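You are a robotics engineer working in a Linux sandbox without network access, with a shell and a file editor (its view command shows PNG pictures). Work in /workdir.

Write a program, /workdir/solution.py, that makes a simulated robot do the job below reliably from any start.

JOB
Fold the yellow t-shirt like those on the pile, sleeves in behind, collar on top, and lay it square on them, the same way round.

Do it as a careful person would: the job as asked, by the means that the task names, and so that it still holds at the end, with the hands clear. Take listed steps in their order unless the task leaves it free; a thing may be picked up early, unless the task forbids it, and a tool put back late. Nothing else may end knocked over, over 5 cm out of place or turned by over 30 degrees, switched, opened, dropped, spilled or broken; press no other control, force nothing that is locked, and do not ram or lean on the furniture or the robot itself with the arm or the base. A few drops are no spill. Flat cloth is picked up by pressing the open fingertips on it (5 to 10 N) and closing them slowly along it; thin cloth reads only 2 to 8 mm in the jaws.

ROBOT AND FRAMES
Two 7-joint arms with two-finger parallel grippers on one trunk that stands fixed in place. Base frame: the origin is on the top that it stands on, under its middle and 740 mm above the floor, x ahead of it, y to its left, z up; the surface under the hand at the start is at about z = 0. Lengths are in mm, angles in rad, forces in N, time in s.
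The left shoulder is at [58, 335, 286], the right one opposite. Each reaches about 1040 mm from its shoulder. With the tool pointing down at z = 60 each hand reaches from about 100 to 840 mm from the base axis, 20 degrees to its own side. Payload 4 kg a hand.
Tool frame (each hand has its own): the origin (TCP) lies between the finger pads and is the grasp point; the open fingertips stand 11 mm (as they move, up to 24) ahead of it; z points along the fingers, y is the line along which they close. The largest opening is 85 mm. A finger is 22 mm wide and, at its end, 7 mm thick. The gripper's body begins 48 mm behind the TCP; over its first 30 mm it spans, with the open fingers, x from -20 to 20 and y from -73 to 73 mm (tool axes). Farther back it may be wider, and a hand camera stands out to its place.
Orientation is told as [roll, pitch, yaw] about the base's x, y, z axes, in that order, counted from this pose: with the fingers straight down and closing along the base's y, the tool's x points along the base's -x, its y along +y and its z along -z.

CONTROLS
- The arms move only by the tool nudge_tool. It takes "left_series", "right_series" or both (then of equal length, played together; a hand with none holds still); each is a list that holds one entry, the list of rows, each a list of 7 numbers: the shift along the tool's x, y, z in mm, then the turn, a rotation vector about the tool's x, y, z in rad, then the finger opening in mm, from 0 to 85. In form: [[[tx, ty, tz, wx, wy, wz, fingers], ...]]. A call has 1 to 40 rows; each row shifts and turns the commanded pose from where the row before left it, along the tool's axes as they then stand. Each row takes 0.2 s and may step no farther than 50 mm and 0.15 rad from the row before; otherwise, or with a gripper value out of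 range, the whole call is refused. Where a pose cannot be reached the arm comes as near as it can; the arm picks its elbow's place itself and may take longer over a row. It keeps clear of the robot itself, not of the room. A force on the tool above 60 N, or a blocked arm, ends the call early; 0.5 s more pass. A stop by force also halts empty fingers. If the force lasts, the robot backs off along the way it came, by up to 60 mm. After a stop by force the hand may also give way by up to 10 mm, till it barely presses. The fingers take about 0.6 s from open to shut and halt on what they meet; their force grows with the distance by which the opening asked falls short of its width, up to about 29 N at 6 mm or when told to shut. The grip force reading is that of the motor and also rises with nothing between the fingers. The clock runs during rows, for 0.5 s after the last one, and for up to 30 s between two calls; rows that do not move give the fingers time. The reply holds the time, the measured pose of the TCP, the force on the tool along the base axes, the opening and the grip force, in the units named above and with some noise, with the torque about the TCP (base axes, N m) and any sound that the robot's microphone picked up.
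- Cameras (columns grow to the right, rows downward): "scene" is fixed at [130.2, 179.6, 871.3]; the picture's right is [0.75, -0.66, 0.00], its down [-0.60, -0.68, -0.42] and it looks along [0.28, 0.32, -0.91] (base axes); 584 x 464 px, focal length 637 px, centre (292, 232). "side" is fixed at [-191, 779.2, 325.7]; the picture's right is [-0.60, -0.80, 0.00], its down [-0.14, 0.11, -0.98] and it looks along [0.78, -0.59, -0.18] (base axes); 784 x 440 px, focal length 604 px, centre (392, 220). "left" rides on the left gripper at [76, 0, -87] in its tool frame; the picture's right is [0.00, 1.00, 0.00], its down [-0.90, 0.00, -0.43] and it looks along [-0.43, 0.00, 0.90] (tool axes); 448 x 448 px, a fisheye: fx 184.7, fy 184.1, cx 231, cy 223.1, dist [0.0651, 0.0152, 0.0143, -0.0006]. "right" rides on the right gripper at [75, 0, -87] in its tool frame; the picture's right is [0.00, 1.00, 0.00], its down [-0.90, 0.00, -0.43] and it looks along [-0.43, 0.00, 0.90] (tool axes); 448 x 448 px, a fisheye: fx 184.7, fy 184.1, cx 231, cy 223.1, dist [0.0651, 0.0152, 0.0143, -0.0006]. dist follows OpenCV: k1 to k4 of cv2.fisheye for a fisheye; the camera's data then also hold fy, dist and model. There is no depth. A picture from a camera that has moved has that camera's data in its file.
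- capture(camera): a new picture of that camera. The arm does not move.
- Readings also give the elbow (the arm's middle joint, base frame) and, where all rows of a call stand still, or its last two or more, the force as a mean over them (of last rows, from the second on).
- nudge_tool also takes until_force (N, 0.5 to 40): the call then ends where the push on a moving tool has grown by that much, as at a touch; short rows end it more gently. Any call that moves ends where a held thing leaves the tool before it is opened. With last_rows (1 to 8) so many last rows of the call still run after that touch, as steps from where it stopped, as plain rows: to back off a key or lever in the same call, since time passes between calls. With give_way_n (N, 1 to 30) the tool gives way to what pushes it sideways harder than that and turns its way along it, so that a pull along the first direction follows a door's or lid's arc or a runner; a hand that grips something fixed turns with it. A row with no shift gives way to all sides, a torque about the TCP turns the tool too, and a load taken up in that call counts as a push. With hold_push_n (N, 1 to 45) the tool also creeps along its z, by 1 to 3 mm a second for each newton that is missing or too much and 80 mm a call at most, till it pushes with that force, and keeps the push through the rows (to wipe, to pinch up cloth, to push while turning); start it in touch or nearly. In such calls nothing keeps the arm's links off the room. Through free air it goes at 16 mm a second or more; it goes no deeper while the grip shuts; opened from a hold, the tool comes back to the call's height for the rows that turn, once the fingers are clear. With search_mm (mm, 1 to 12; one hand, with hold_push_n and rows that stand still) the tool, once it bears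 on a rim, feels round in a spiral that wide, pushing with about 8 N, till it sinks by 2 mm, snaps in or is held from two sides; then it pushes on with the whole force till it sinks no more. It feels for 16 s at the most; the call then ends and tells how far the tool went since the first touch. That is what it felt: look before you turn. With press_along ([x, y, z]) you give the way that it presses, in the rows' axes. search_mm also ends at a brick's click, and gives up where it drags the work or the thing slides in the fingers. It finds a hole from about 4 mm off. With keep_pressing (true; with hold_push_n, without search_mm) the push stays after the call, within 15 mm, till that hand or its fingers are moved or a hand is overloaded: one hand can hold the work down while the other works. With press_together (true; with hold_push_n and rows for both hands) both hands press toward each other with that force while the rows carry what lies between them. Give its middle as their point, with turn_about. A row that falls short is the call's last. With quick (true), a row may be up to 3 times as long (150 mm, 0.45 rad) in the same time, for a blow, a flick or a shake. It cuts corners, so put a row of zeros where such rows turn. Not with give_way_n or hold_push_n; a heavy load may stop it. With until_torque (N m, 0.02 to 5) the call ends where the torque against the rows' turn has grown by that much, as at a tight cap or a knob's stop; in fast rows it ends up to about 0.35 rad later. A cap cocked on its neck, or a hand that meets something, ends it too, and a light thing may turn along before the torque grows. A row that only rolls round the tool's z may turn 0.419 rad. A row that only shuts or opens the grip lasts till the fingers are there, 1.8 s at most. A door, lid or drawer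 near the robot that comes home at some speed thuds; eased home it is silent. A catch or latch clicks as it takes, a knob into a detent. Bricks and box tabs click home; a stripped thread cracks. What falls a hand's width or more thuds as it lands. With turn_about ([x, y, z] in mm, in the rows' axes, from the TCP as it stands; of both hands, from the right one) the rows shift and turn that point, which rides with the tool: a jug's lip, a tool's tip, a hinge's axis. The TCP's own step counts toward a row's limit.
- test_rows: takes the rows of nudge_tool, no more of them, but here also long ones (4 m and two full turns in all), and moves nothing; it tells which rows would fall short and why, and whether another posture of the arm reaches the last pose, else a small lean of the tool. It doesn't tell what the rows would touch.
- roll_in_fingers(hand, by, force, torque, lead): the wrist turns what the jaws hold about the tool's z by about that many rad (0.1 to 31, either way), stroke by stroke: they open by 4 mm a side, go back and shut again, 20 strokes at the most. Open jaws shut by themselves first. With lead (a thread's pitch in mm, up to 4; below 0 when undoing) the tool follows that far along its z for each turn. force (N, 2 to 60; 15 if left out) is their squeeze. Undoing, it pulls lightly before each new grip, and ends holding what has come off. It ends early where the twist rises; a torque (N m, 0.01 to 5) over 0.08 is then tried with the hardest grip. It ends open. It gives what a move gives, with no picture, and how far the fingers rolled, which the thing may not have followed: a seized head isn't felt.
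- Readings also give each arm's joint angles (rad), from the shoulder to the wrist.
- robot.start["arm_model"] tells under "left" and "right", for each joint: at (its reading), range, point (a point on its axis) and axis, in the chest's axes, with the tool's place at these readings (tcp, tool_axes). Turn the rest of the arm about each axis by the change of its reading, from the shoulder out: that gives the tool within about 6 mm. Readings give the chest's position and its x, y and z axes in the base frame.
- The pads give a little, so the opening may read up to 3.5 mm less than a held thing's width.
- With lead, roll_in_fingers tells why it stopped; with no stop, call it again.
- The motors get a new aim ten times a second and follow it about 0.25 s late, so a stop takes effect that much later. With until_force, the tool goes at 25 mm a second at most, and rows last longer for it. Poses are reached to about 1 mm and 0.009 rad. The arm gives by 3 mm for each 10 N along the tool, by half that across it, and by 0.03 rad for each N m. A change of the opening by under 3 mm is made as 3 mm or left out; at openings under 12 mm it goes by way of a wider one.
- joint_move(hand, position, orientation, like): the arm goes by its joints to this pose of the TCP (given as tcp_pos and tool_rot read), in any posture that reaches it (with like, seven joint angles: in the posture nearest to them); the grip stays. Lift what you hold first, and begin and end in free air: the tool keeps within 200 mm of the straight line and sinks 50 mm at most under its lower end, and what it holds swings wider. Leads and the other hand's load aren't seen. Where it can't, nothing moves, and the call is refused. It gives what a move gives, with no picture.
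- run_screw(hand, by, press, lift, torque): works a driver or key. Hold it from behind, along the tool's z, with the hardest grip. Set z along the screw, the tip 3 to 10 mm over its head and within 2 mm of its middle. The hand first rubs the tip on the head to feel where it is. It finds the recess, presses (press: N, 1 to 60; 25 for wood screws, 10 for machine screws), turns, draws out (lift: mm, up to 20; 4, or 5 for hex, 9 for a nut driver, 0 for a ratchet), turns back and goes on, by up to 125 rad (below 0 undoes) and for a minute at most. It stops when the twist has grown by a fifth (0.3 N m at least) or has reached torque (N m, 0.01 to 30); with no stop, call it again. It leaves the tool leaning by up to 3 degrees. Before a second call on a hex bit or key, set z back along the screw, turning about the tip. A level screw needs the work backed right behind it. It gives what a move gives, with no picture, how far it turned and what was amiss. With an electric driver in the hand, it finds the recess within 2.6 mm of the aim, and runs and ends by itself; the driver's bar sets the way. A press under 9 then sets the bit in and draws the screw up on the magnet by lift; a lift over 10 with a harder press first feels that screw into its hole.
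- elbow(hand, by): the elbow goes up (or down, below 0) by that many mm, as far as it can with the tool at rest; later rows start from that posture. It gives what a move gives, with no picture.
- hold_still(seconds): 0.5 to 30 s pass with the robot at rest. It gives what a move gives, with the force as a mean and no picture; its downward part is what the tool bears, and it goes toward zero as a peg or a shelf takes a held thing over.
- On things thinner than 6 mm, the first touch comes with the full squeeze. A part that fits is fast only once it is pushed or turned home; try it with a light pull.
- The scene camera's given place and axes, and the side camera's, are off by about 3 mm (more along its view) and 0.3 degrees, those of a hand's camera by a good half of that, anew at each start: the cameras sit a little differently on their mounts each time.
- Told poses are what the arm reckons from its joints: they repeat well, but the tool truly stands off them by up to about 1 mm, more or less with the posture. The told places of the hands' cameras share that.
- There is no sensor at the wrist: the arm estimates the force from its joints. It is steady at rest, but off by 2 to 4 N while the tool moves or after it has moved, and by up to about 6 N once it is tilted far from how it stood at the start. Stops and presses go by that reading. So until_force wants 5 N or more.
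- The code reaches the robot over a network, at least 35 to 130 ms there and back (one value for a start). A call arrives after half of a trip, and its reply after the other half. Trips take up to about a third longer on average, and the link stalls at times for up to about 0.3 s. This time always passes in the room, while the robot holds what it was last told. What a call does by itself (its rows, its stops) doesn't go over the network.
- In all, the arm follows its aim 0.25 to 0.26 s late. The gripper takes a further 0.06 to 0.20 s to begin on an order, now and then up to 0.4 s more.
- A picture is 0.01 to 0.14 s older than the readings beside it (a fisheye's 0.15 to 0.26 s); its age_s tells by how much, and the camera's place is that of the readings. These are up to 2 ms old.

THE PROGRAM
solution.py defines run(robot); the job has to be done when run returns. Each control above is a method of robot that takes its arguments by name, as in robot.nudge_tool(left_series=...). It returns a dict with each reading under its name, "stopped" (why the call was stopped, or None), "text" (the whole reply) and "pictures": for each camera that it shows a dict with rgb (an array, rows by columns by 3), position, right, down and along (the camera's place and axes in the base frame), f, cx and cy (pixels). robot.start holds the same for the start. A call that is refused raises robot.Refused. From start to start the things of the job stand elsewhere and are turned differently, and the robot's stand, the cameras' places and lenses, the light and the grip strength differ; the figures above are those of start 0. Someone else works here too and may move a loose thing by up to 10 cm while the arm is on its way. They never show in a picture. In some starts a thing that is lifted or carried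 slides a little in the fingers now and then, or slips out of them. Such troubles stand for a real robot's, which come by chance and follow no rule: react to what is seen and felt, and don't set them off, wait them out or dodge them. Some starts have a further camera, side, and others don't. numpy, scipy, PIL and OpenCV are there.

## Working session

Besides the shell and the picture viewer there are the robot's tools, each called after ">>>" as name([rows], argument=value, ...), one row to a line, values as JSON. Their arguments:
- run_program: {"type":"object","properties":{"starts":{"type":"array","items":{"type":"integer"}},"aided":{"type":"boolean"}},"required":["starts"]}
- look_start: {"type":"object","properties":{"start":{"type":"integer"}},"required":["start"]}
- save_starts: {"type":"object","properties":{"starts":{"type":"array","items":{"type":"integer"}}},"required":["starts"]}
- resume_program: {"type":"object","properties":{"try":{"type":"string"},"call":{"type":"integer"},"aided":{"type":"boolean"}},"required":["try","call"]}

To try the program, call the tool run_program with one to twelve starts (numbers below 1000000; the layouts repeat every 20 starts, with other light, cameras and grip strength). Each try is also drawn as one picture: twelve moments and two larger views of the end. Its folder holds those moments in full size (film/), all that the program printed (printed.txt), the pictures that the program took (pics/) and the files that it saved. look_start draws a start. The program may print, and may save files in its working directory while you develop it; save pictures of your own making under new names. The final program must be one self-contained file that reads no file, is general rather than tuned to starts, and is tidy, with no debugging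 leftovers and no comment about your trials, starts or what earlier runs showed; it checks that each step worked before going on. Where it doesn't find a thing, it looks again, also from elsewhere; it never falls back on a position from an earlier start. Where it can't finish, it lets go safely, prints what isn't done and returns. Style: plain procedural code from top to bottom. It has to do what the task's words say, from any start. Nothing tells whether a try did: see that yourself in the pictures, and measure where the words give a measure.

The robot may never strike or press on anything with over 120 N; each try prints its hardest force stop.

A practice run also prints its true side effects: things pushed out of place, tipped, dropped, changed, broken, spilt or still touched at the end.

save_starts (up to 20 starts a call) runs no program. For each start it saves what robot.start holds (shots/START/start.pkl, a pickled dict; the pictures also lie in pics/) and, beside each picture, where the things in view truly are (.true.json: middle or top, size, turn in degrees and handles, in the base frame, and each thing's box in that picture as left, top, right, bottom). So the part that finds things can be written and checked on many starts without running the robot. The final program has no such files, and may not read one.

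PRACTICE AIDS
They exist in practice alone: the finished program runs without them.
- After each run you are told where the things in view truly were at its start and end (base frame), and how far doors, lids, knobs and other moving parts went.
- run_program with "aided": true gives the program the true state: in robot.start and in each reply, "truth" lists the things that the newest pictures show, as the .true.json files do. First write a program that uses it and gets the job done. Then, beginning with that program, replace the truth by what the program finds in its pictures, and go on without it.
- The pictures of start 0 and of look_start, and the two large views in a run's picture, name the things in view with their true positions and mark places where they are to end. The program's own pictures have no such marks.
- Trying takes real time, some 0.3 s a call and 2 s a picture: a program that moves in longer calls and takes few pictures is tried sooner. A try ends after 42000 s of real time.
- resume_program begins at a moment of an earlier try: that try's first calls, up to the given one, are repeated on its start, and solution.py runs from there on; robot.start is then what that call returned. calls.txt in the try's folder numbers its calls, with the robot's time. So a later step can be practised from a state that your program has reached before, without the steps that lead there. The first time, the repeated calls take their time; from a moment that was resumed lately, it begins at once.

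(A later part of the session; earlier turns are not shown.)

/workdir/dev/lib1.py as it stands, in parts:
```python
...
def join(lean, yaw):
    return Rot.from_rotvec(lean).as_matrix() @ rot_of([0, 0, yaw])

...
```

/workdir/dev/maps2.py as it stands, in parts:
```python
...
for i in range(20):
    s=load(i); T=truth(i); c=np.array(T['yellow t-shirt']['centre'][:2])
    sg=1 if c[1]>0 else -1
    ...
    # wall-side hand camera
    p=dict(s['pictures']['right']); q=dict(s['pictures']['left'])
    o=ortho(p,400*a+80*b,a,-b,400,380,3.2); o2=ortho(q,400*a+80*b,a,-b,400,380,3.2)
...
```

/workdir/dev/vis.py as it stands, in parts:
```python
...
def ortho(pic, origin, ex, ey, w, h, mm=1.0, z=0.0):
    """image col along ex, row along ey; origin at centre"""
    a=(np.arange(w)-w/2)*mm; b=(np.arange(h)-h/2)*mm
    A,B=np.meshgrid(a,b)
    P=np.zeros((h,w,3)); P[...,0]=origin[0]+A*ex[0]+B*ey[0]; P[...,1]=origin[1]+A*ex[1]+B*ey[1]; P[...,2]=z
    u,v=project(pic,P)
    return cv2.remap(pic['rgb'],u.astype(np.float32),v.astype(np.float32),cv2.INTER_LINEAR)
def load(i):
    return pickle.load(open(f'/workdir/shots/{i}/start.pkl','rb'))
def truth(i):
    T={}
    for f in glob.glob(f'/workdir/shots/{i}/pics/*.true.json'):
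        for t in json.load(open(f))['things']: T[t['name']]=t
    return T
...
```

View /workdir/pics/a.png

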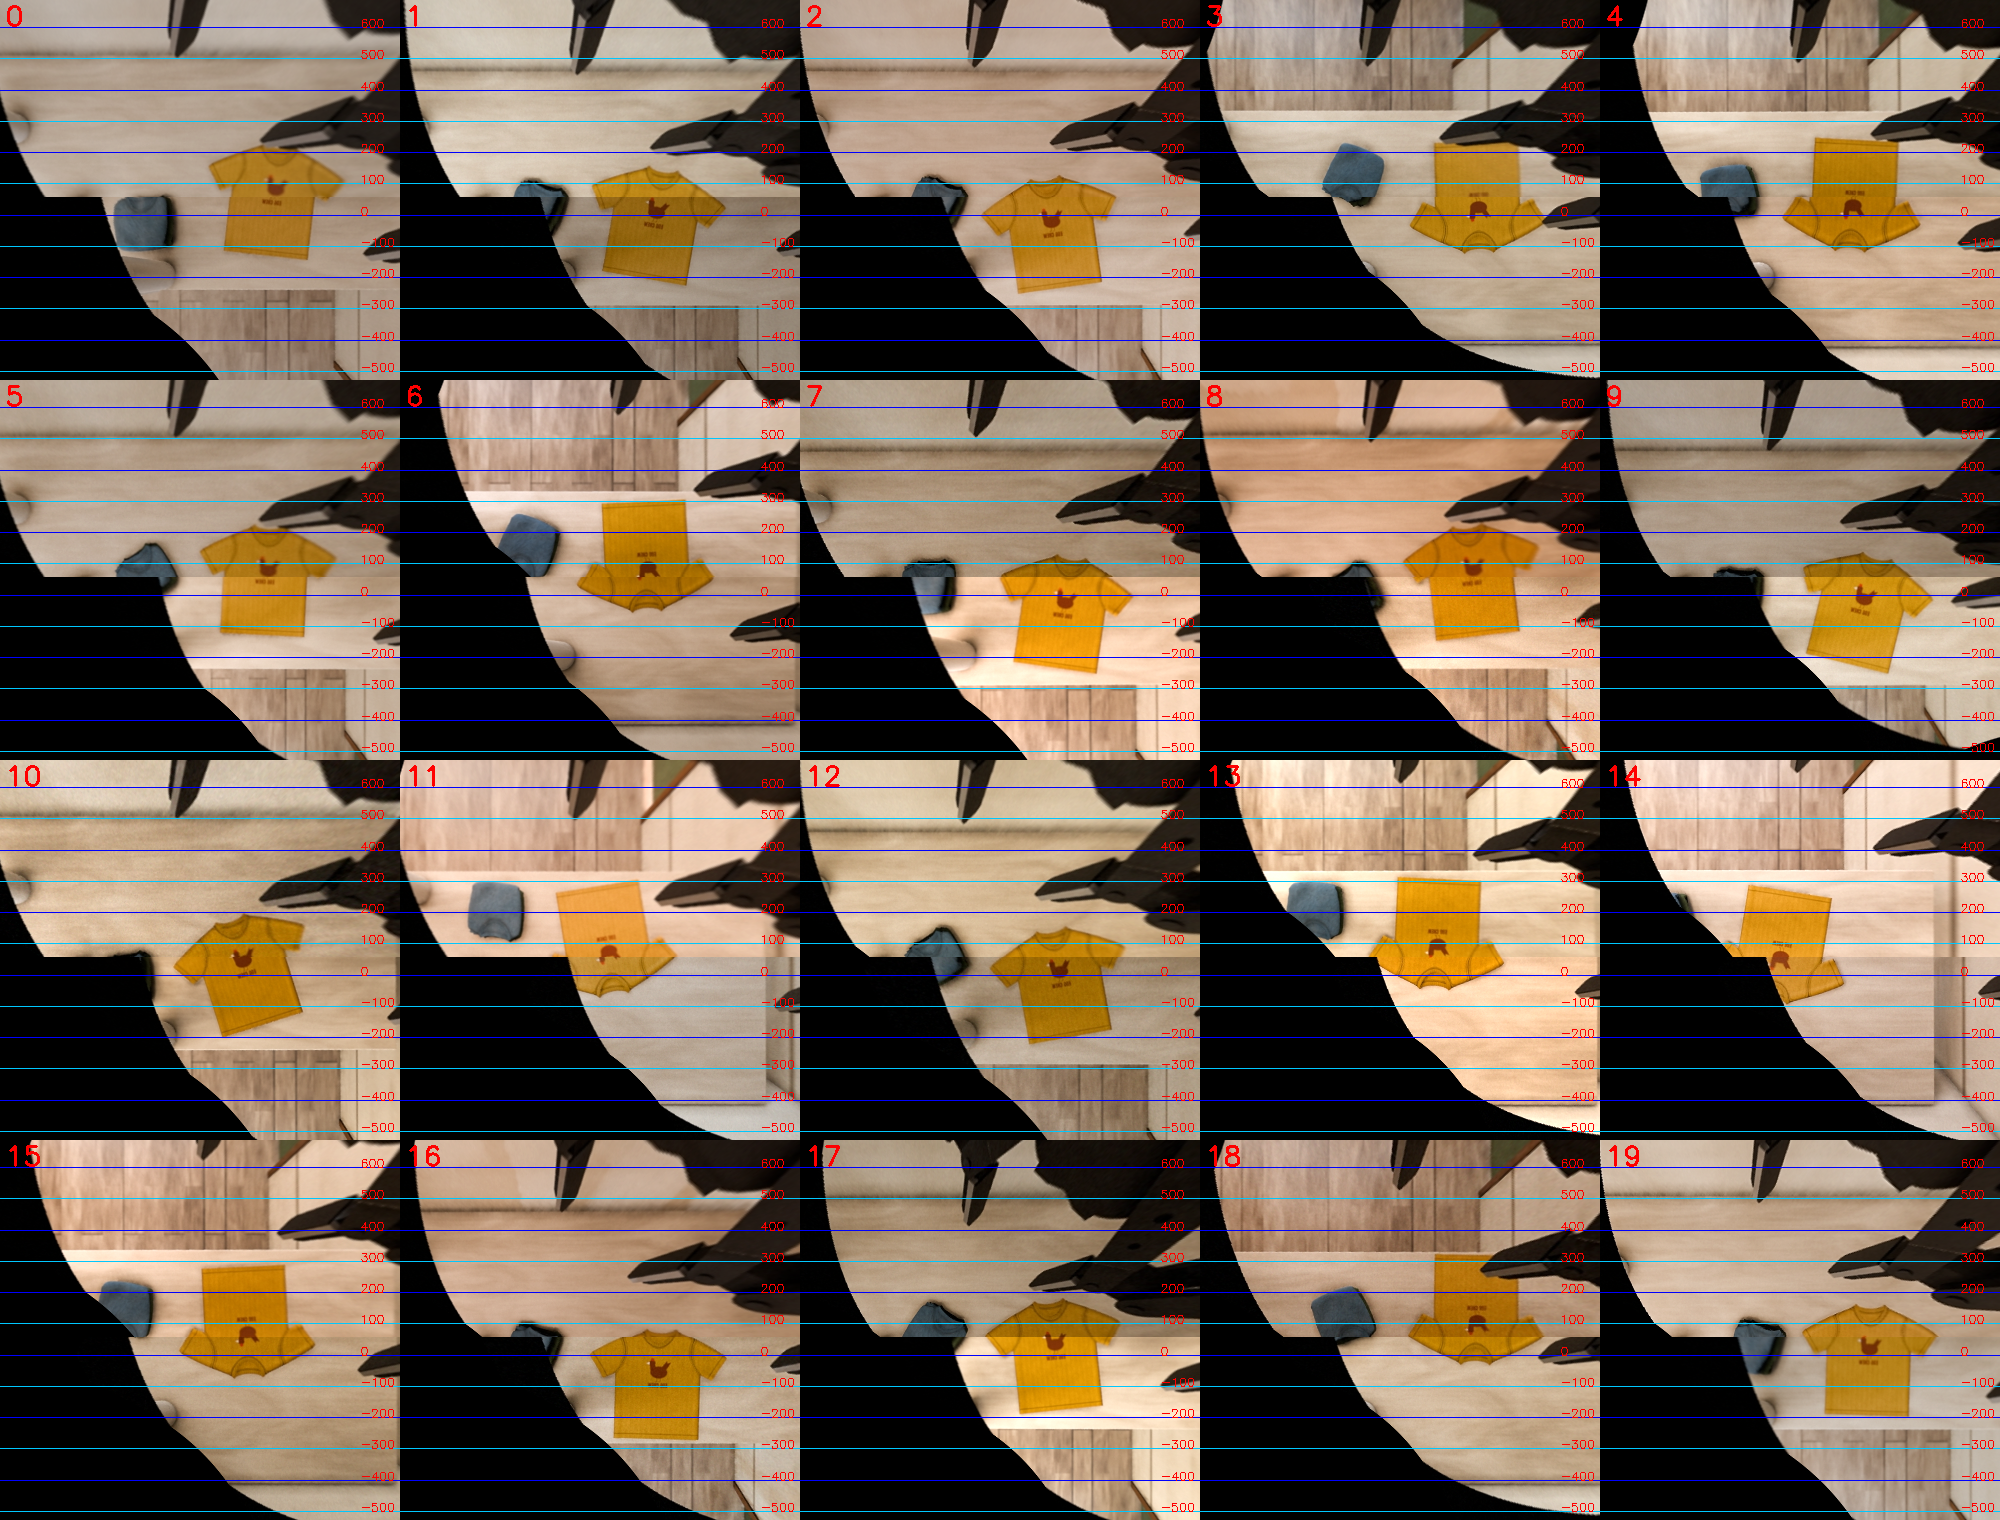

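```bash
cd /workdir/dev; cat > col.py <<'E'
from vis import *
ims=[]
for i in range(20):
    s=load(i); T=truth(i); c=np.array(T['yellow t-shirt']['centre'][:2]); n=np.array(T['yellow t-shirt']['neck'][:2]); u=(n-c)/np.linalg.norm(n-c)
    line=f'{i:2d}'
    for cam in ['left','right','scene']:
        p=s['pictures'][cam]
        def col(q,z):
            o=ortho(p,q,(1,0),(0,1),12,12,3,z).reshape(-1,3).astype(float); return np.median(o,0)
        y=col(c-90*u,3); v=np.array([u[1],-u[0]]); t=col(c+230*u*(1 if c[1]<0 else 1),0)
        line+=f' | {cam[0]} Y{y.astype(int)} T{t.astype(int)}'
        if 'folded blue t-shirt' in T: line+=f" B{col(T['folded blue t-shirt']['centre'],40).astype(int)}"
    print(line)
    if 'folded blue t-shirt' in T:
        b=T['folded blue t-shirt']; a=np.radians(b['yaw']); ex=np.array([np.cos(a),np.sin(a)]); ey=np.array([-ex[1],ex[0]])
        for cam in ['scene','right' if c[1]>0 else 'left']:
            o=ortho(s['pictures'][cam],b['centre'],ex,-ey,250,250,1,33)[:,:,::-1].copy()
            cv2.rectangle(o,(125-81,125-89),(125+81,125+89),(0,0,255),1); cv2.putText(o,str(i),(5,20),0,0.6,(0,0,255),2); ims.append(o)
ims+=[ims[0]*0]*2
cv2.imwrite('/workdir/pics/a.png',np.vstack([np.hstack(ims[r*8:r*8+8]) for r in range(5)]))
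E
python3 col.py
```

```text
 0 | l Y[185 128  39] T[144 127 116] B[ 83  95 101] | r Y[194 141  51] T[50 42 34] B[ 81 100 112] | s Y[175 121  24] T[168 146 127] B[0 0 0]
 1 | l Y[165 114  20] T[159 138 117] B[1 0 0] | r Y[214 155  41] T[160 147 132] B[102 127 144] | s Y[157 107   6] T[0 0 0] B[68 84 96]
 2 | l Y[183 126  33] T[177 153 133] B[1 0 0] | r Y[184 126  44] T[176 148 126] B[80 89 97] | s Y[190 125  18] T[189 157 131] B[ 83  93 101]
 3 | l Y[172 124  34] T[174 155 134] B[57 74 84] | r Y[182 130  25] T[178 159 136] B[68 82 90] | s Y[123  86   3] T[21 18 15] B[38 51 59]
 4 | l Y[137  94   4] T[145 129 110] B[49 62 70] | r Y[148  98   3] T[164 141 120] B[0 0 0] | s Y[120  75   1] T[139 113  89] B[0 0 0]
 5 | l Y[184 126  24] T[193 170 148] B[0 0 0] | r Y[155 107  20] T[153 135 117] B[67 80 87] | s Y[151 101   2] T[163 143 120] B[65 78 86]
 6 | l Y[161 108   2] T[172 147 126] B[53 63 74] | r Y[156 103  11] T[159 135 113] B[0 0 0] | s Y[126  79   1] T[167 148 135] B[37 44 51]
 7 | l Y[177 115   7] T[168 136 109] B[70 70 72] | r Y[127  85  10] T[118  98  77] B[49 59 65] | s Y[151  97   1] T[143 115  88] B[0 0 0]
 8 | l Y[160 102   3] T[158 127 100] B[0 1 0] | r Y[154  93   5] T[31 20 12] B[62 67 69] | s Y[133  81   2] T[145 112  83] B[56 63 66]
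 9 | l Y[162 115  17] T[164 145 122] B[1 1 0] | r Y[121  83  17] T[120 103  85] B[52 64 70] | s Y[148  99   3] T[148 125  99] B[0 0 0]
10 | l Y[133  87   0] T[154 130 104] B[0 0 0] | r Y[135  91   2] T[143 123  99] B[57 71 79] | s Y[124  85   1] T[134 116  92] B[49 63 72]
11 | l Y[209 142  60] T[190 155 127] B[ 94 102 107] | r Y[184 142  77] T[166 151 135] B[0 0 0] | s Y[179 121  20] T[159 132 108] B[68 79 89]
12 | l Y[140  95   3] T[144 125 102] B[1 1 1] | r Y[180 124  18] T[181 156 124] B[67 82 86] | s Y[137  90   2] T[143 121  90] B[52 64 65]
13 | l Y[146  97   1] T[162 141 115] B[53 64 70] | r Y[153  99   3] T[171 142 116] B[0 0 0] | s Y[128  79   2] T[144 114  88] B[41 49 54]
14 | l Y[184 123  16] T[0 0 0] | r Y[164 111  31] T[0 0 0] | s Y[117  73   2] T[129 103  84]
15 | l Y[151  96   0] T[169 140 114] B[56 64 68] | r Y[132  86   0] T[147 125 101] B[0 0 0] | s Y[116  76   1] T[140 118  91] B[37 47 52]
16 | l Y[166 115   9] T[157 135 110] B[0 0 0] | r Y[162 105  24] T[154 122  95] B[66 74 80] | s Y[153  97   2] T[145 115  88] B[60 69 75]
17 | l Y[166 113   1] T[175 152 126] B[0 0 0] | r Y[120  79   4] T[23 17 10] B[47 58 63] | s Y[123  79   2] T[132 108  84] B[49 58 64]
18 | l Y[153  98  10] T[144 116  91] B[49 56 60] | r Y[37 28 19] T[173 150 125] B[70 81 87] | s Y[112  72   2] T[131 107  80] B[17 12  7]
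19 | l Y[166 119  24] T[158 142 124] B[71 79 85] | r Y[179 125  46] T[171 145 121] B[76 87 93] | s Y[165 111  10] T[156 133 111] B[58 69 77]
```

View /workdir/pics/a.png

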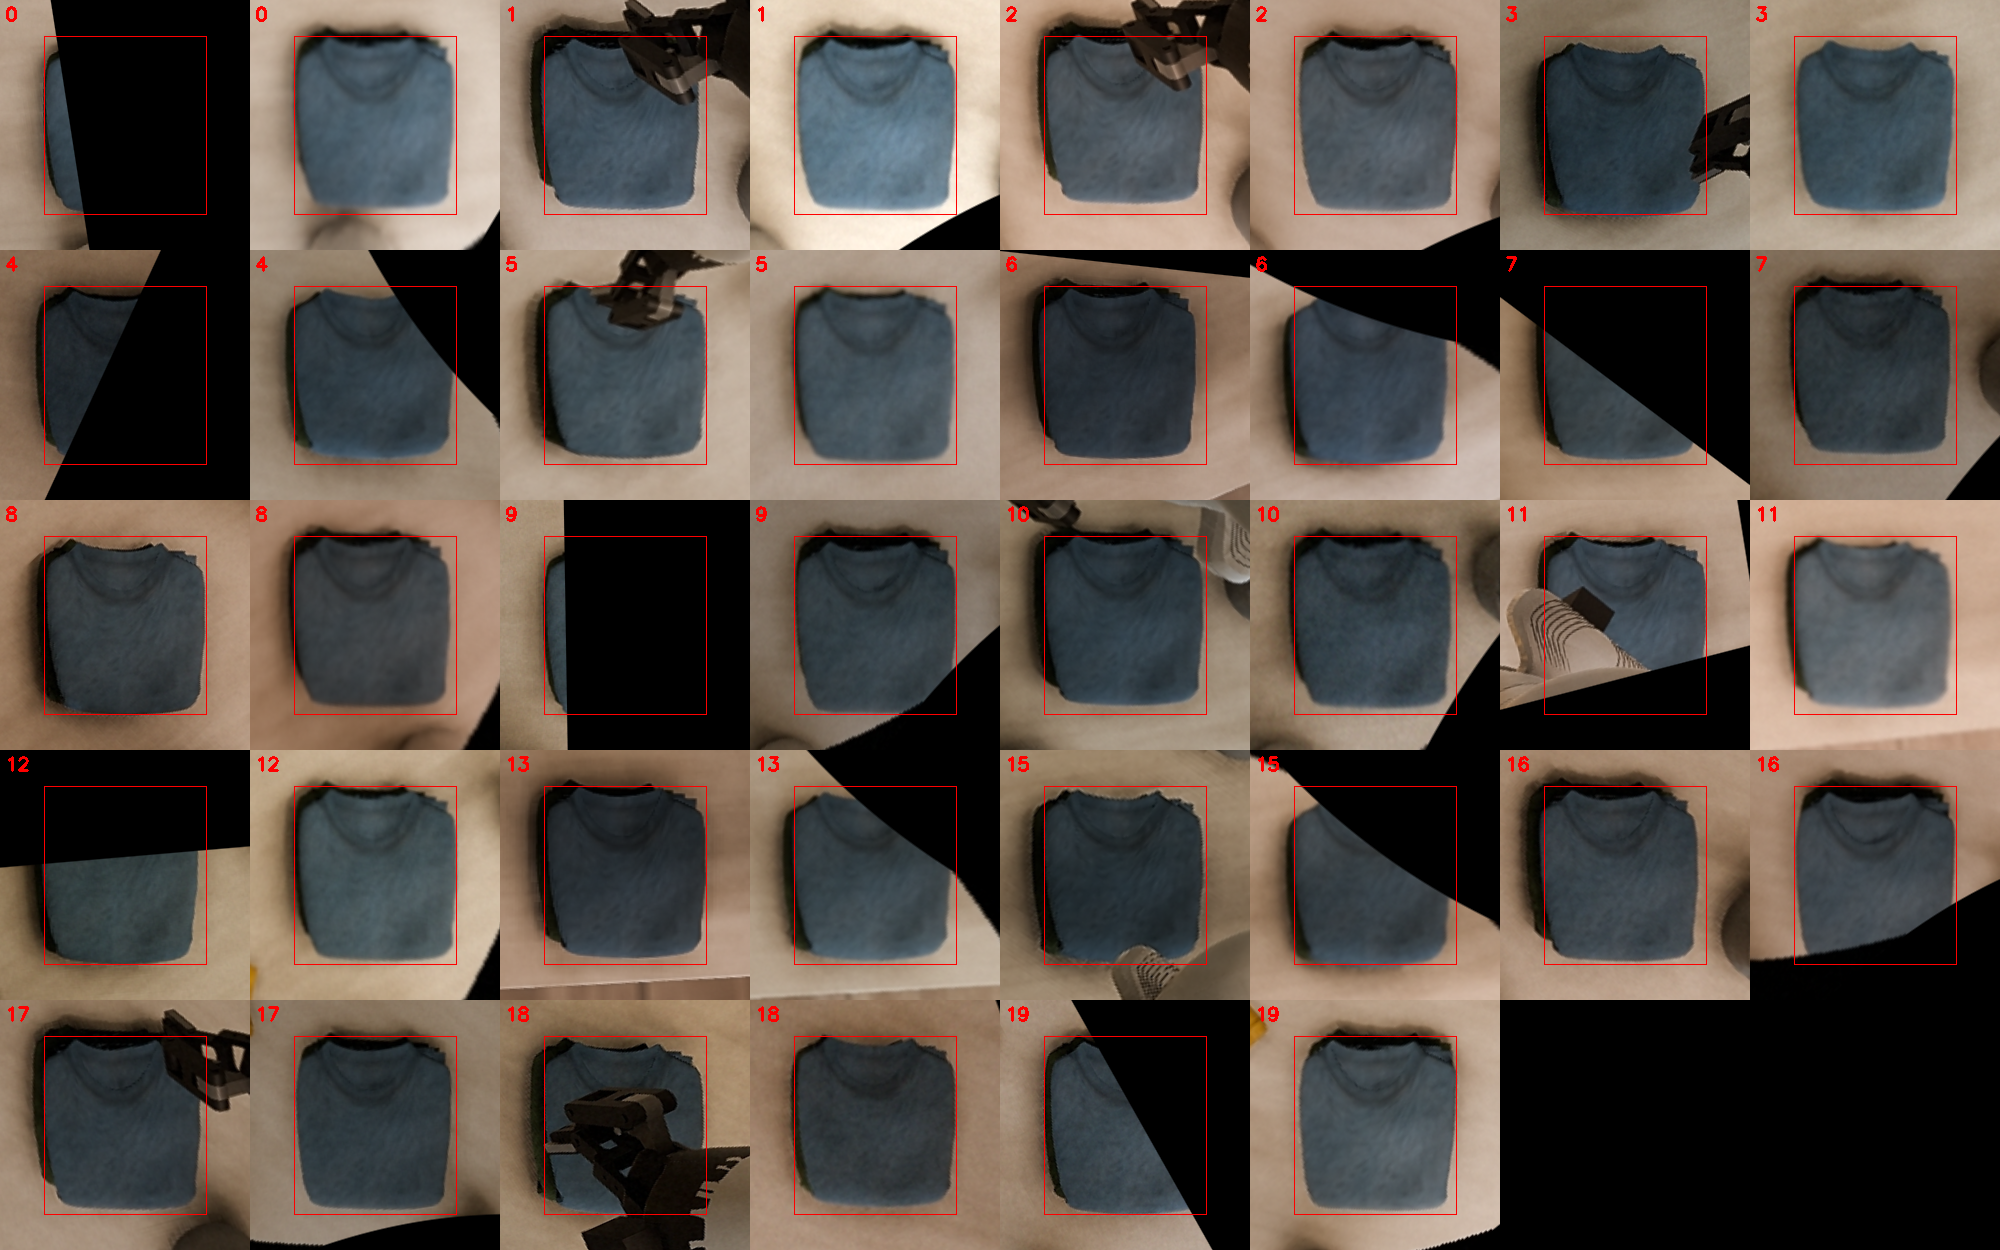

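```bash
cd /workdir/dev; cat > base.py <<'E'
import itertools

import cv2
import numpy as np
from scipy import ndimage
from scipy.spatial.transform import Rotation

HANDS = ("left", "right")
UP = np.array([0.0, 0.0, 1.0])
TOOL_DOWN = np.diag([-1.0, 1.0, -1.0])
TIP = 24.0            # the shut fingertips stand this far ahead of the TCP
CAMERA_OUT = 76.0     # the hand camera stands this far out along the tool's x

state = {}            # the newest reading, the arms' measures and the table's direction


class Unfinished(Exception):
    """The job cannot be carried on."""


# ---------------------------------------------------------------- geometry

def wrap(angle):
    return (angle + np.pi) % (2 * np.pi) - np.pi


def unit(v):
    return np.asarray(v, float) / np.linalg.norm(v)


def flat(v):
    return np.array([v[0], v[1], 0.0])


def heading(v):
    return np.arctan2(v[1], v[0])


def toward(angle):
    return np.array([np.cos(angle), np.sin(angle), 0.0])


def spin(vector):
    """Rotation matrix of a rotation vector."""
    angle = np.linalg.norm(vector)
    if angle < 1e-9:
        return np.eye(3)
    x, y, z = vector / angle
    k = np.array([[0, -z, y], [z, 0, -x], [-y, x, 0]])
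    return np.eye(3) + np.sin(angle) * k + (1 - np.cos(angle)) * k @ k


def tool_axes(yaw, lean=np.zeros(3)):
    """Tool pointing down at this yaw, its wrist leant over by the level vector lean (rad)."""
    return spin(np.array([-lean[1], lean[0], 0.0])) @ spin(yaw * UP) @ TOOL_DOWN


def yaw_and_lean(axes):
    back = -axes[:, 2]
    side = np.hypot(back[0], back[1])
    lean = flat(back) / max(side, 1e-9) * np.arctan2(side, back[2])
    upright = tool_axes(0.0, lean).T @ axes
    return -np.arctan2(upright[1, 0], upright[0, 0]), lean


# ---------------------------------------------------------------- reach

def read_arms(start):
    for hand in HANDS:
        model = start["arm_model"][hand]
        points = np.array(model["point"]) + start["chest position"]
        tcp = np.array(model["tcp"]) + start["chest position"]
        upper = np.linalg.norm(points[3] - points[1])
        fore = np.linalg.norm(points[5] - points[3])
        bend = model["range"][3][1]
        state[hand] = dict(shoulder=np.array([*points[0][:2], points[1][2]]), upper=upper, fore=fore,
                           wrist=np.linalg.norm(tcp - points[5]) + TIP, bow=model["range"][5][1],
                           shortest=np.sqrt(upper ** 2 + fore ** 2 + 2 * upper * fore * np.cos(bend)),
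                           sense=model["axis"][6][2] / -model["tool_axes"][2][2])


def wrist_of(hand, tip, lean):
    angle = np.linalg.norm(lean, axis=-1, keepdims=True)
    return tip + state[hand]["wrist"] * (lean * np.sinc(angle / np.pi) + UP * np.cos(angle))


def reach_margin(hand, tip, lean=np.zeros(3)):
    """By how many mm the arm is inside its reach there, elbow up; takes arrays of places too."""
    arm = state[hand]
    wrist = wrist_of(hand, tip, lean)
    span = wrist - arm["shoulder"]
    length = np.linalg.norm(span, axis=-1, keepdims=True)
    along = span / length
    rise = UP - along * along[..., 2:]
    rise = rise / np.linalg.norm(rise, axis=-1, keepdims=True)
    cos = np.clip((arm["upper"] ** 2 + length ** 2 - arm["fore"] ** 2) / (2 * arm["upper"] * length), -1, 1)
    elbow = arm["shoulder"] + arm["upper"] * (cos * along + np.sqrt(1 - cos ** 2) * rise)
    bow = np.arccos(np.clip(np.sum((wrist - elbow) * (tip - wrist), -1) / arm["fore"] / arm["wrist"], -1, 1))
    length = length[..., 0]
    return np.minimum.reduce([length - arm["shortest"], arm["upper"] + arm["fore"] - length,
                              200 * (arm["bow"] - bow)])


def twist_of(hand, tip, yaw, lean):
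    """The last joint's turn from the middle of its range, where the camera points away from the base."""
    return wrap(yaw - heading(wrist_of(hand, tip, lean) - state[hand]["shoulder"]) - np.pi)


# ---------------------------------------------------------------- moving

def keep(reply):
    state["reading"] = reply
    return reply


def pose(hand):
    """Fingertips' place, yaw and lean."""
    reading = state["reading"]
    axes = Rotation.from_euler("xyz", reading[hand + "_tool_rot"]).as_matrix() @ TOOL_DOWN
    return (np.array(reading[hand + "_tcp_pos"]) + TIP * axes[:, 2], *yaw_and_lean(axes))


def rows_for(hand, steps):
    tip, yaw, lean = pose(hand)
    axes = tool_axes(yaw, lean)
    tcp = tip - TIP * axes[:, 2]
    rows = []
    for tip, yaw, lean, opening in steps:
        next_axes = tool_axes(yaw, lean)
        next_tcp = tip - TIP * next_axes[:, 2]
        turn = Rotation.from_matrix(axes.T @ next_axes).as_rotvec()
        rows.append([float(n) for n in (*axes.T @ (next_tcp - tcp), *turn, opening)])
        tcp, axes = next_tcp, next_axes
    return rows


def move(robot, paths, step=40.0, **options):
    """Takes the hands together through their lists of (tip, yaw, lean, opening); tells whether they arrived."""
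    steps = {hand: [] for hand in paths}
    last = {hand: pose(hand) for hand in paths}
    twist = {hand: state["reading"][hand + "_joint angles"][6] * state[hand]["sense"] for hand in paths}
    for keys in zip(*paths.values()):
        legs, count = {}, 1
        for hand, (tip, yaw, lean, opening) in zip(paths, keys):
            tip0, yaw0, lean0 = last[hand]
            turn = wrap(yaw - yaw0)
            swing = wrap(twist_of(hand, tip, yaw, lean) - twist_of(hand, *last[hand]) - turn)
            if abs(twist[hand] + turn + swing) > np.pi:
                turn -= 2 * np.pi * np.sign(twist[hand] + turn + swing)
            twist[hand] += turn + swing
            legs[hand] = (tip - tip0, turn, lean - lean0, opening)
            count = max(count, int(np.ceil(max(np.linalg.norm(tip - tip0) / step,
                                               (abs(turn) + np.linalg.norm(lean - lean0)) / 0.135))))
        for hand, (shift, turn, tilt, opening) in legs.items():
            tip0, yaw0, lean0 = last[hand]
            steps[hand] += [(tip0 + shift * f, yaw0 + turn * f, lean0 + tilt * f, opening)
                            for f in np.arange(1, count + 1) / count]
            last[hand] = steps[hand][-1][:3]
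    for first in range(0, len(steps[hand]), 36):
        series = {hand + "_series": [rows_for(hand, steps[hand][first:first + 36])] for hand in paths}
        reply = keep(robot.nudge_tool(**series, **options))
        if reply["stopped"] or any(np.linalg.norm(pose(hand)[0] - steps[hand][first:first + 36][-1][0]) > 7
                                   for hand in paths):
            return False
    return True


# ---------------------------------------------------------------- seeing

def pixel_of(picture, points):
    offset = points - np.asarray(picture["position"])
    x, y, z = (offset @ np.asarray(picture[axis]) for axis in ("right", "down", "along"))
    if picture.get("model") == "fisheye":
        radius = np.maximum(np.hypot(x, y), 1e-6)
        angle = np.arctan2(radius, z)
        scale = angle * (1 + sum(k * angle ** (2 * i + 2) for i, k in enumerate(picture["dist"]))) / radius
        seen = angle < 1.1
    else:
        scale, seen = 1 / np.maximum(z, 1), z > 1
    column = picture["cx"] + picture["f"] * x * scale
    row = picture["cy"] + picture.get("fy", picture["f"]) * y * scale
    return np.where(seen, column, -9).astype(np.float32), np.where(seen, row, -9).astype(np.float32)


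def top_view(picture, centre, height, half, mm=1.5):
    """The picture laid onto a level square: its colours and the base-frame place of each cell."""
    ticks = np.arange(-half, half + mm / 2, mm)
    xs, ys = np.meshgrid(centre[0] + ticks, centre[1] + ticks)
    places = np.dstack([xs, ys, np.full_like(xs, height)])
    rgb = cv2.remap(np.ascontiguousarray(picture["rgb"]), *pixel_of(picture, places), cv2.INTER_LINEAR)
    return cv2.GaussianBlur(rgb.astype(np.float32), (0, 0), 0.8), places * (1, 1, 0)


def warmth(rgb):
    return (rgb[..., 0] - rgb[..., 2]) / (np.maximum(rgb[..., 0], rgb[..., 2]) + 5)


def yellow_cells(rgb):
    tint = warmth(rgb)
    lit = (rgb[..., 0] > 30) & (rgb[..., 1] > 0.5 * rgb[..., 0])
    cloth, table = tint[lit & (tint > 0.55)], tint[lit & (tint > 0.05) & (tint < 0.48)]
    if cloth.size < 50 or table.size < 50:
        return lit & (tint > 0.55)
    return lit & (tint > max(0.5, (np.median(cloth) + np.median(table)) / 2))


def blue_cells(rgb):
    tint = warmth(rgb)
    table = tint[(rgb[..., 0] > 70) & (tint > 0.05) & (tint < 0.48)]
    return (rgb[..., 2] > 28) & (tint < (np.median(table) if table.size else 0.25) - 0.24)


def largest_patch(cells):
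    labels, count = ndimage.label(ndimage.binary_opening(cells, iterations=2))
    if count == 0:
        return np.zeros_like(cells)
    return ndimage.binary_fill_holes(labels == 1 + np.argmax(np.bincount(labels.ravel())[1:]))


def locate(pictures, colour, height):
    """Rough place of the biggest patch of that colour in these pictures, or None."""
    cells = False
    for picture in pictures:
        rgb, places = top_view(picture, (400, 0), height, 900, 5.0)
        cells = cells | colour(rgb) & (np.abs(places[..., 0] - 400) < 550)
    patch = largest_patch(cells)
    return places[patch].mean(0) if patch.sum() * 25 > 4000 else None


def mirror_axis(points, angles):
    """Of these directions through the points' middle, the one that mirrors them best, and how well."""
    middle = points.mean(0)
    cells = np.round((points - middle)[:, :2] / 2).astype(int)
    size = np.abs(cells).max() * 2
    grid = np.zeros((2 * size + 1, 2 * size + 1), np.float32)
    grid[cells[:, 0] + size, cells[:, 1] + size] = 1
    sample = (points - middle)[::7]
    scores = []
    for angle in angles:
        axis = toward(angle)
        image = (2 * np.outer(sample @ axis, axis) - sample)[:, :2] / 2 + size
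        scores.append(ndimage.map_coordinates(grid, image.T, order=1).mean())
    return angles[int(np.argmax(scores))], max(scores)


def measure_shirt(points):
    """The spread shirt's middle, axes and measures from the places that it covers."""
    angle, _ = mirror_axis(points, np.radians(np.arange(0, 180, 3.0)))
    angle, evenness = mirror_axis(points, angle + np.radians(np.arange(-3, 3.1, 0.3)))
    middle, up = points.mean(0), toward(angle)
    x, y = (points - middle) @ np.cross(up, UP), (points - middle) @ up
    if y[np.abs(x) > 0.85 * np.abs(x).max()].mean() < 0:
        up, x, y = -up, -x, -y
    hem = np.percentile(y[np.abs(x) < 60], 0.2)
    body = (y > hem + 15) & (y < hem + 120)
    return dict(middle=middle, up=up, right=np.cross(up, UP), evenness=evenness, hem=hem,
                neck=np.percentile(y[np.abs(x) < 15], 99.8), half=np.percentile(np.abs(x[body]), 99.7),
                span=np.percentile(np.abs(x), 99.97), x=x, y=y)


def measure_pile(points):
    """Middle, collar direction, width and length of the folded shirt that covers these places."""
    outline = points[:, :2].astype(np.float32)
    angle = np.radians(cv2.minAreaRect(outline)[2])
    middle = points.mean(0)
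    dents = []
    for quarter in range(4):
        up = toward(angle + quarter * np.pi / 2)
        x, y = (points - middle) @ np.cross(up, UP), (points - middle) @ up
        tops = [y[np.abs(x - at) < 6].max() for at in (-42, 0, 42)]
        dents.append((tops[0] + tops[2]) / 2 - tops[1])
    angle += int(np.argmax(dents)) * np.pi / 2
    angle, _ = mirror_axis(points, angle + np.radians(np.arange(-10, 10.1, 0.5)))
    up = toward(angle)
    right = np.cross(up, UP)
    (x0, x1), (y0, y1) = (np.percentile(points @ axis, (0.1, 99.9)) for axis in (right, up))
    return dict(middle=right * (x0 + x1) / 2 + up * (y0 + y1) / 2, up=up, right=right,
                width=x1 - x0, length=y1 - y0, dent=np.diff(np.sort(dents))[-1])
E
cat > t_perc.py <<'E'
from base import *
import vis, time
for i in range(20):
    s=vis.load(i); T=vis.truth(i); P=s['pictures']
    read_arms(s); keep(s)
    t=time.time()
    pics=[P[c] for c in ('scene','left','right')]
    c=locate(pics,yellow_cells,3); b=locate(pics,blue_cells,35)
    Y=T['yellow t-shirt']; out=f"{i:2d} rough {np.round(c[:2]-Y['centre'][:2])}"
    near='left' if c[1]>0 else 'right'; far='right' if c[1]>0 else 'left'
    for cam in ('left','right'):
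        rgb,pl=top_view(P[cam],c,3,330); m=largest_patch(yellow_cells(rgb))
        sh=measure_shirt(pl[m])
        if sh['evenness']>0.97: out+=f" | {cam[0]} d={np.round(sh['middle'][:2]-Y['centre'][:2])} da={np.degrees(wrap(heading(sh['up'])-heading(np.array(Y['neck'])-Y['centre']))):.1f} "+' '.join(f"{sh[k]:.0f}" for k in('hem','neck','half','span'))+f" {sh['evenness']:.3f}"
    if 'folded blue t-shirt' in T:
        B=T['folded blue t-shirt']
        rgb,pl=top_view(P[far],b,35,200); m=largest_patch(blue_cells(rgb)); p=measure_pile(pl[m])
        out+=f" || {np.round(b[:2]-B['centre'][:2])} {np.round(p['middle'][:2]-B['centre'][:2])} {np.degrees(wrap(heading(p['up'])-np.radians(B['yaw']+90))):.1f} {p['width']:.0f} {p['length']:.0f} {p['dent']:.0f}"
    else: out+=f' || {b}'
    print(out, f'{time.time()-t:.1f}s')
print(state['left'],state['right'],pose('left'),twist_of('left',*pose('left')),s['left_joint angles'],twist_of('right',*pose('right')),s['right_joint angles'])
print(yaw_and_lean(tool_axes(0.7,np.array([0.3,0.2,0]))), tool_axes(0.7,np.array([0.3,0.2,0])))
E
python3 t_perc.py
```

```text
 0 rough [-4.  2.] | l d=[-9.  3.] da=0.0 -173 132 134 212 0.976 | r d=[-2.  0.] da=0.3 -178 168 132 213 0.991 || [2. 1.] [ 3. -3.] 1.0 153 167 3 0.3s
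 1 rough [-2.  3.] | l d=[-3.  3.] da=-0.2 -177 164 134 213 0.995 | r d=[-4. -1.] da=-0.2 -178 163 132 212 0.993 || [4. 2.] [ 1. -2.] 0.4 152 167 6 0.2s
 2 rough [-4. -1.] | l d=[-4.  2.] da=0.0 -177 163 134 213 0.996 | r d=[-5. -1.] da=0.3 -179 165 133 213 0.994 || [ 4. -1.] [-1. -3.] 1.3 151 166 5 0.3s
 3 rough [2. 2.] | l d=[-0. -0.] da=0.1 -174 161 134 214 0.991 | r d=[-0. -0.] da=0.1 -181 162 133 213 0.992 || [ 5. -0.] [2. 1.] -0.4 152 164 7 0.2s
 4 rough [-1.  2.] | l d=[2. 2.] da=0.6 -176 162 132 212 0.994 || [10. -1.] [ 3. -2.] 95.8 169 152 1 0.2s
 5 rough [-4.  3.] | r d=[-4.  5.] da=0.2 -179 164 133 213 0.994 || [-0.  0.] [0. 1.] -0.2 153 163 3 0.2s
 6 rough [ 0. -0.] | l d=[ 2. -2.] da=-0.3 -175 161 132 212 0.995 || [ 5. -6.] [17. -5.] -10.6 165 153 2 0.2s
 7 rough [-2. -1.] | l d=[-7.  2.] da=-0.2 -174 161 132 209 0.997 | r d=[ 0. -3.] da=0.4 -177 163 132 212 0.992 || [4. 4.] [ 6. -2.] 2.5 151 165 3 0.2s
 8 rough [-0.  2.] | r d=[2. 1.] da=0.3 -178 163 133 213 0.992 || [1. 0.] [ 5. -4.] 2.0 152 163 5 0.2s
 9 rough [-6.  5.] | l d=[-8.  1.] da=-0.2 -177 163 133 212 0.995 | r d=[-4.  4.] da=0.4 -183 163 135 218 0.975 || [2. 1.] [-2. -0.] 1.1 154 165 7 0.2s
10 rough [-2.  1.] | l d=[-4.  5.] da=-0.4 -175 162 133 211 0.996 | r d=[-0.  2.] da=-0.1 -177 163 133 211 0.995 || [ 4. -1.] [4. 1.] 1.3 153 166 4 0.2s
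11 rough [0. 3.] | l d=[0. 2.] da=0.2 -176 162 132 211 0.994 || [-1. -3.] [ 3. -4.] 1.7 150 161 6 0.2s
12 rough [-2.  5.] | l d=[-2.  3.] da=0.1 -175 161 132 210 0.996 | r d=[-5.  4.] da=0.4 -180 165 133 213 0.990 || [1. 4.] [-1. -2.] 1.5 154 167 4 0.2s
13 rough [1. 2.] | l d=[2. 4.] da=0.1 -175 161 132 211 0.995 || [ 2. -1.] [10. -1.] 83.5 158 160 0 0.2s
14 rough [2. 0.] || [108.79162191 144.69924812   0.        ] 0.2s
15 rough [3. 3.] | l d=[4. 7.] da=-0.1 -174 160 131 209 0.996 || [ 6. -1.] [19.  3.] 82.2 150 160 1 0.2s
16 rough [-2.  1.] | l d=[-2. -2.] da=-0.3 -178 164 133 213 0.996 || [3. 5.] [10. -6.] 3.9 154 144 9 0.2s
17 rough [-4.  2.] | l d=[-4.  7.] da=0.1 -172 160 131 208 0.986 | r d=[-5.  2.] da=0.4 -178 164 132 212 0.991 || [1. 4.] [0. 2.] 0.5 149 163 6 0.2s
18 rough [-2. -0.] | r d=[-6. -6.] da=-0.1 -184 152 132 212 0.980 || [ 5. -4.] [ 0. -2.] 0.4 152 164 8 0.2s
19 rough [-5. -1.] | l d=[-6.  2.] da=0.0 -175 161 132 210 0.996 | r d=[-5. -4.] da=-0.3 -181 162 132 216 0.976 || [1. 2.] [-0. -3.] -1.3 150 164 4 0.2s
{'shoulder': array([ 60. , 330. , 285.9]), 'upper': np.float64(420.7987404924116), 'fore': np.float64(314.4929093000349), 'wrist': np.float64(333.50003231017604), 'bow': 2.04204, 'shortest': np.float64(243.24212323554843), 'sense': -1.0} {'shoulder': array([  60. , -330. ,  285.9]), 'upper': np.float64(420.8165514805709), 'fore': np.float64(314.4294197431277), 'wrist': np.float64(333.50012924068386), 'bow': 2.04204, 'shortest': np.float64(243.26196795217487), 'sense': 1.0} (array([421.3, 623.4, 293.7]), np.float64(-0.0), array([-0., -0.,  0.])) 2.4595366510801755 [-0.384, 0.389, 0.459, 1.365, -0.171, 1.426, -2.304] 2.333460296586521 [0.803, 0.387, -0.003, 1.501, 0.002, 1.253, 2.335]
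(np.float64(0.7), array([0.3, 0.2, 0. ])) [[-0.71167747 -0.63823836 -0.29354212]
 [-0.60877454  0.76882841 -0.19569475]
 [ 0.35058341  0.03942943 -0.93570112]]
```

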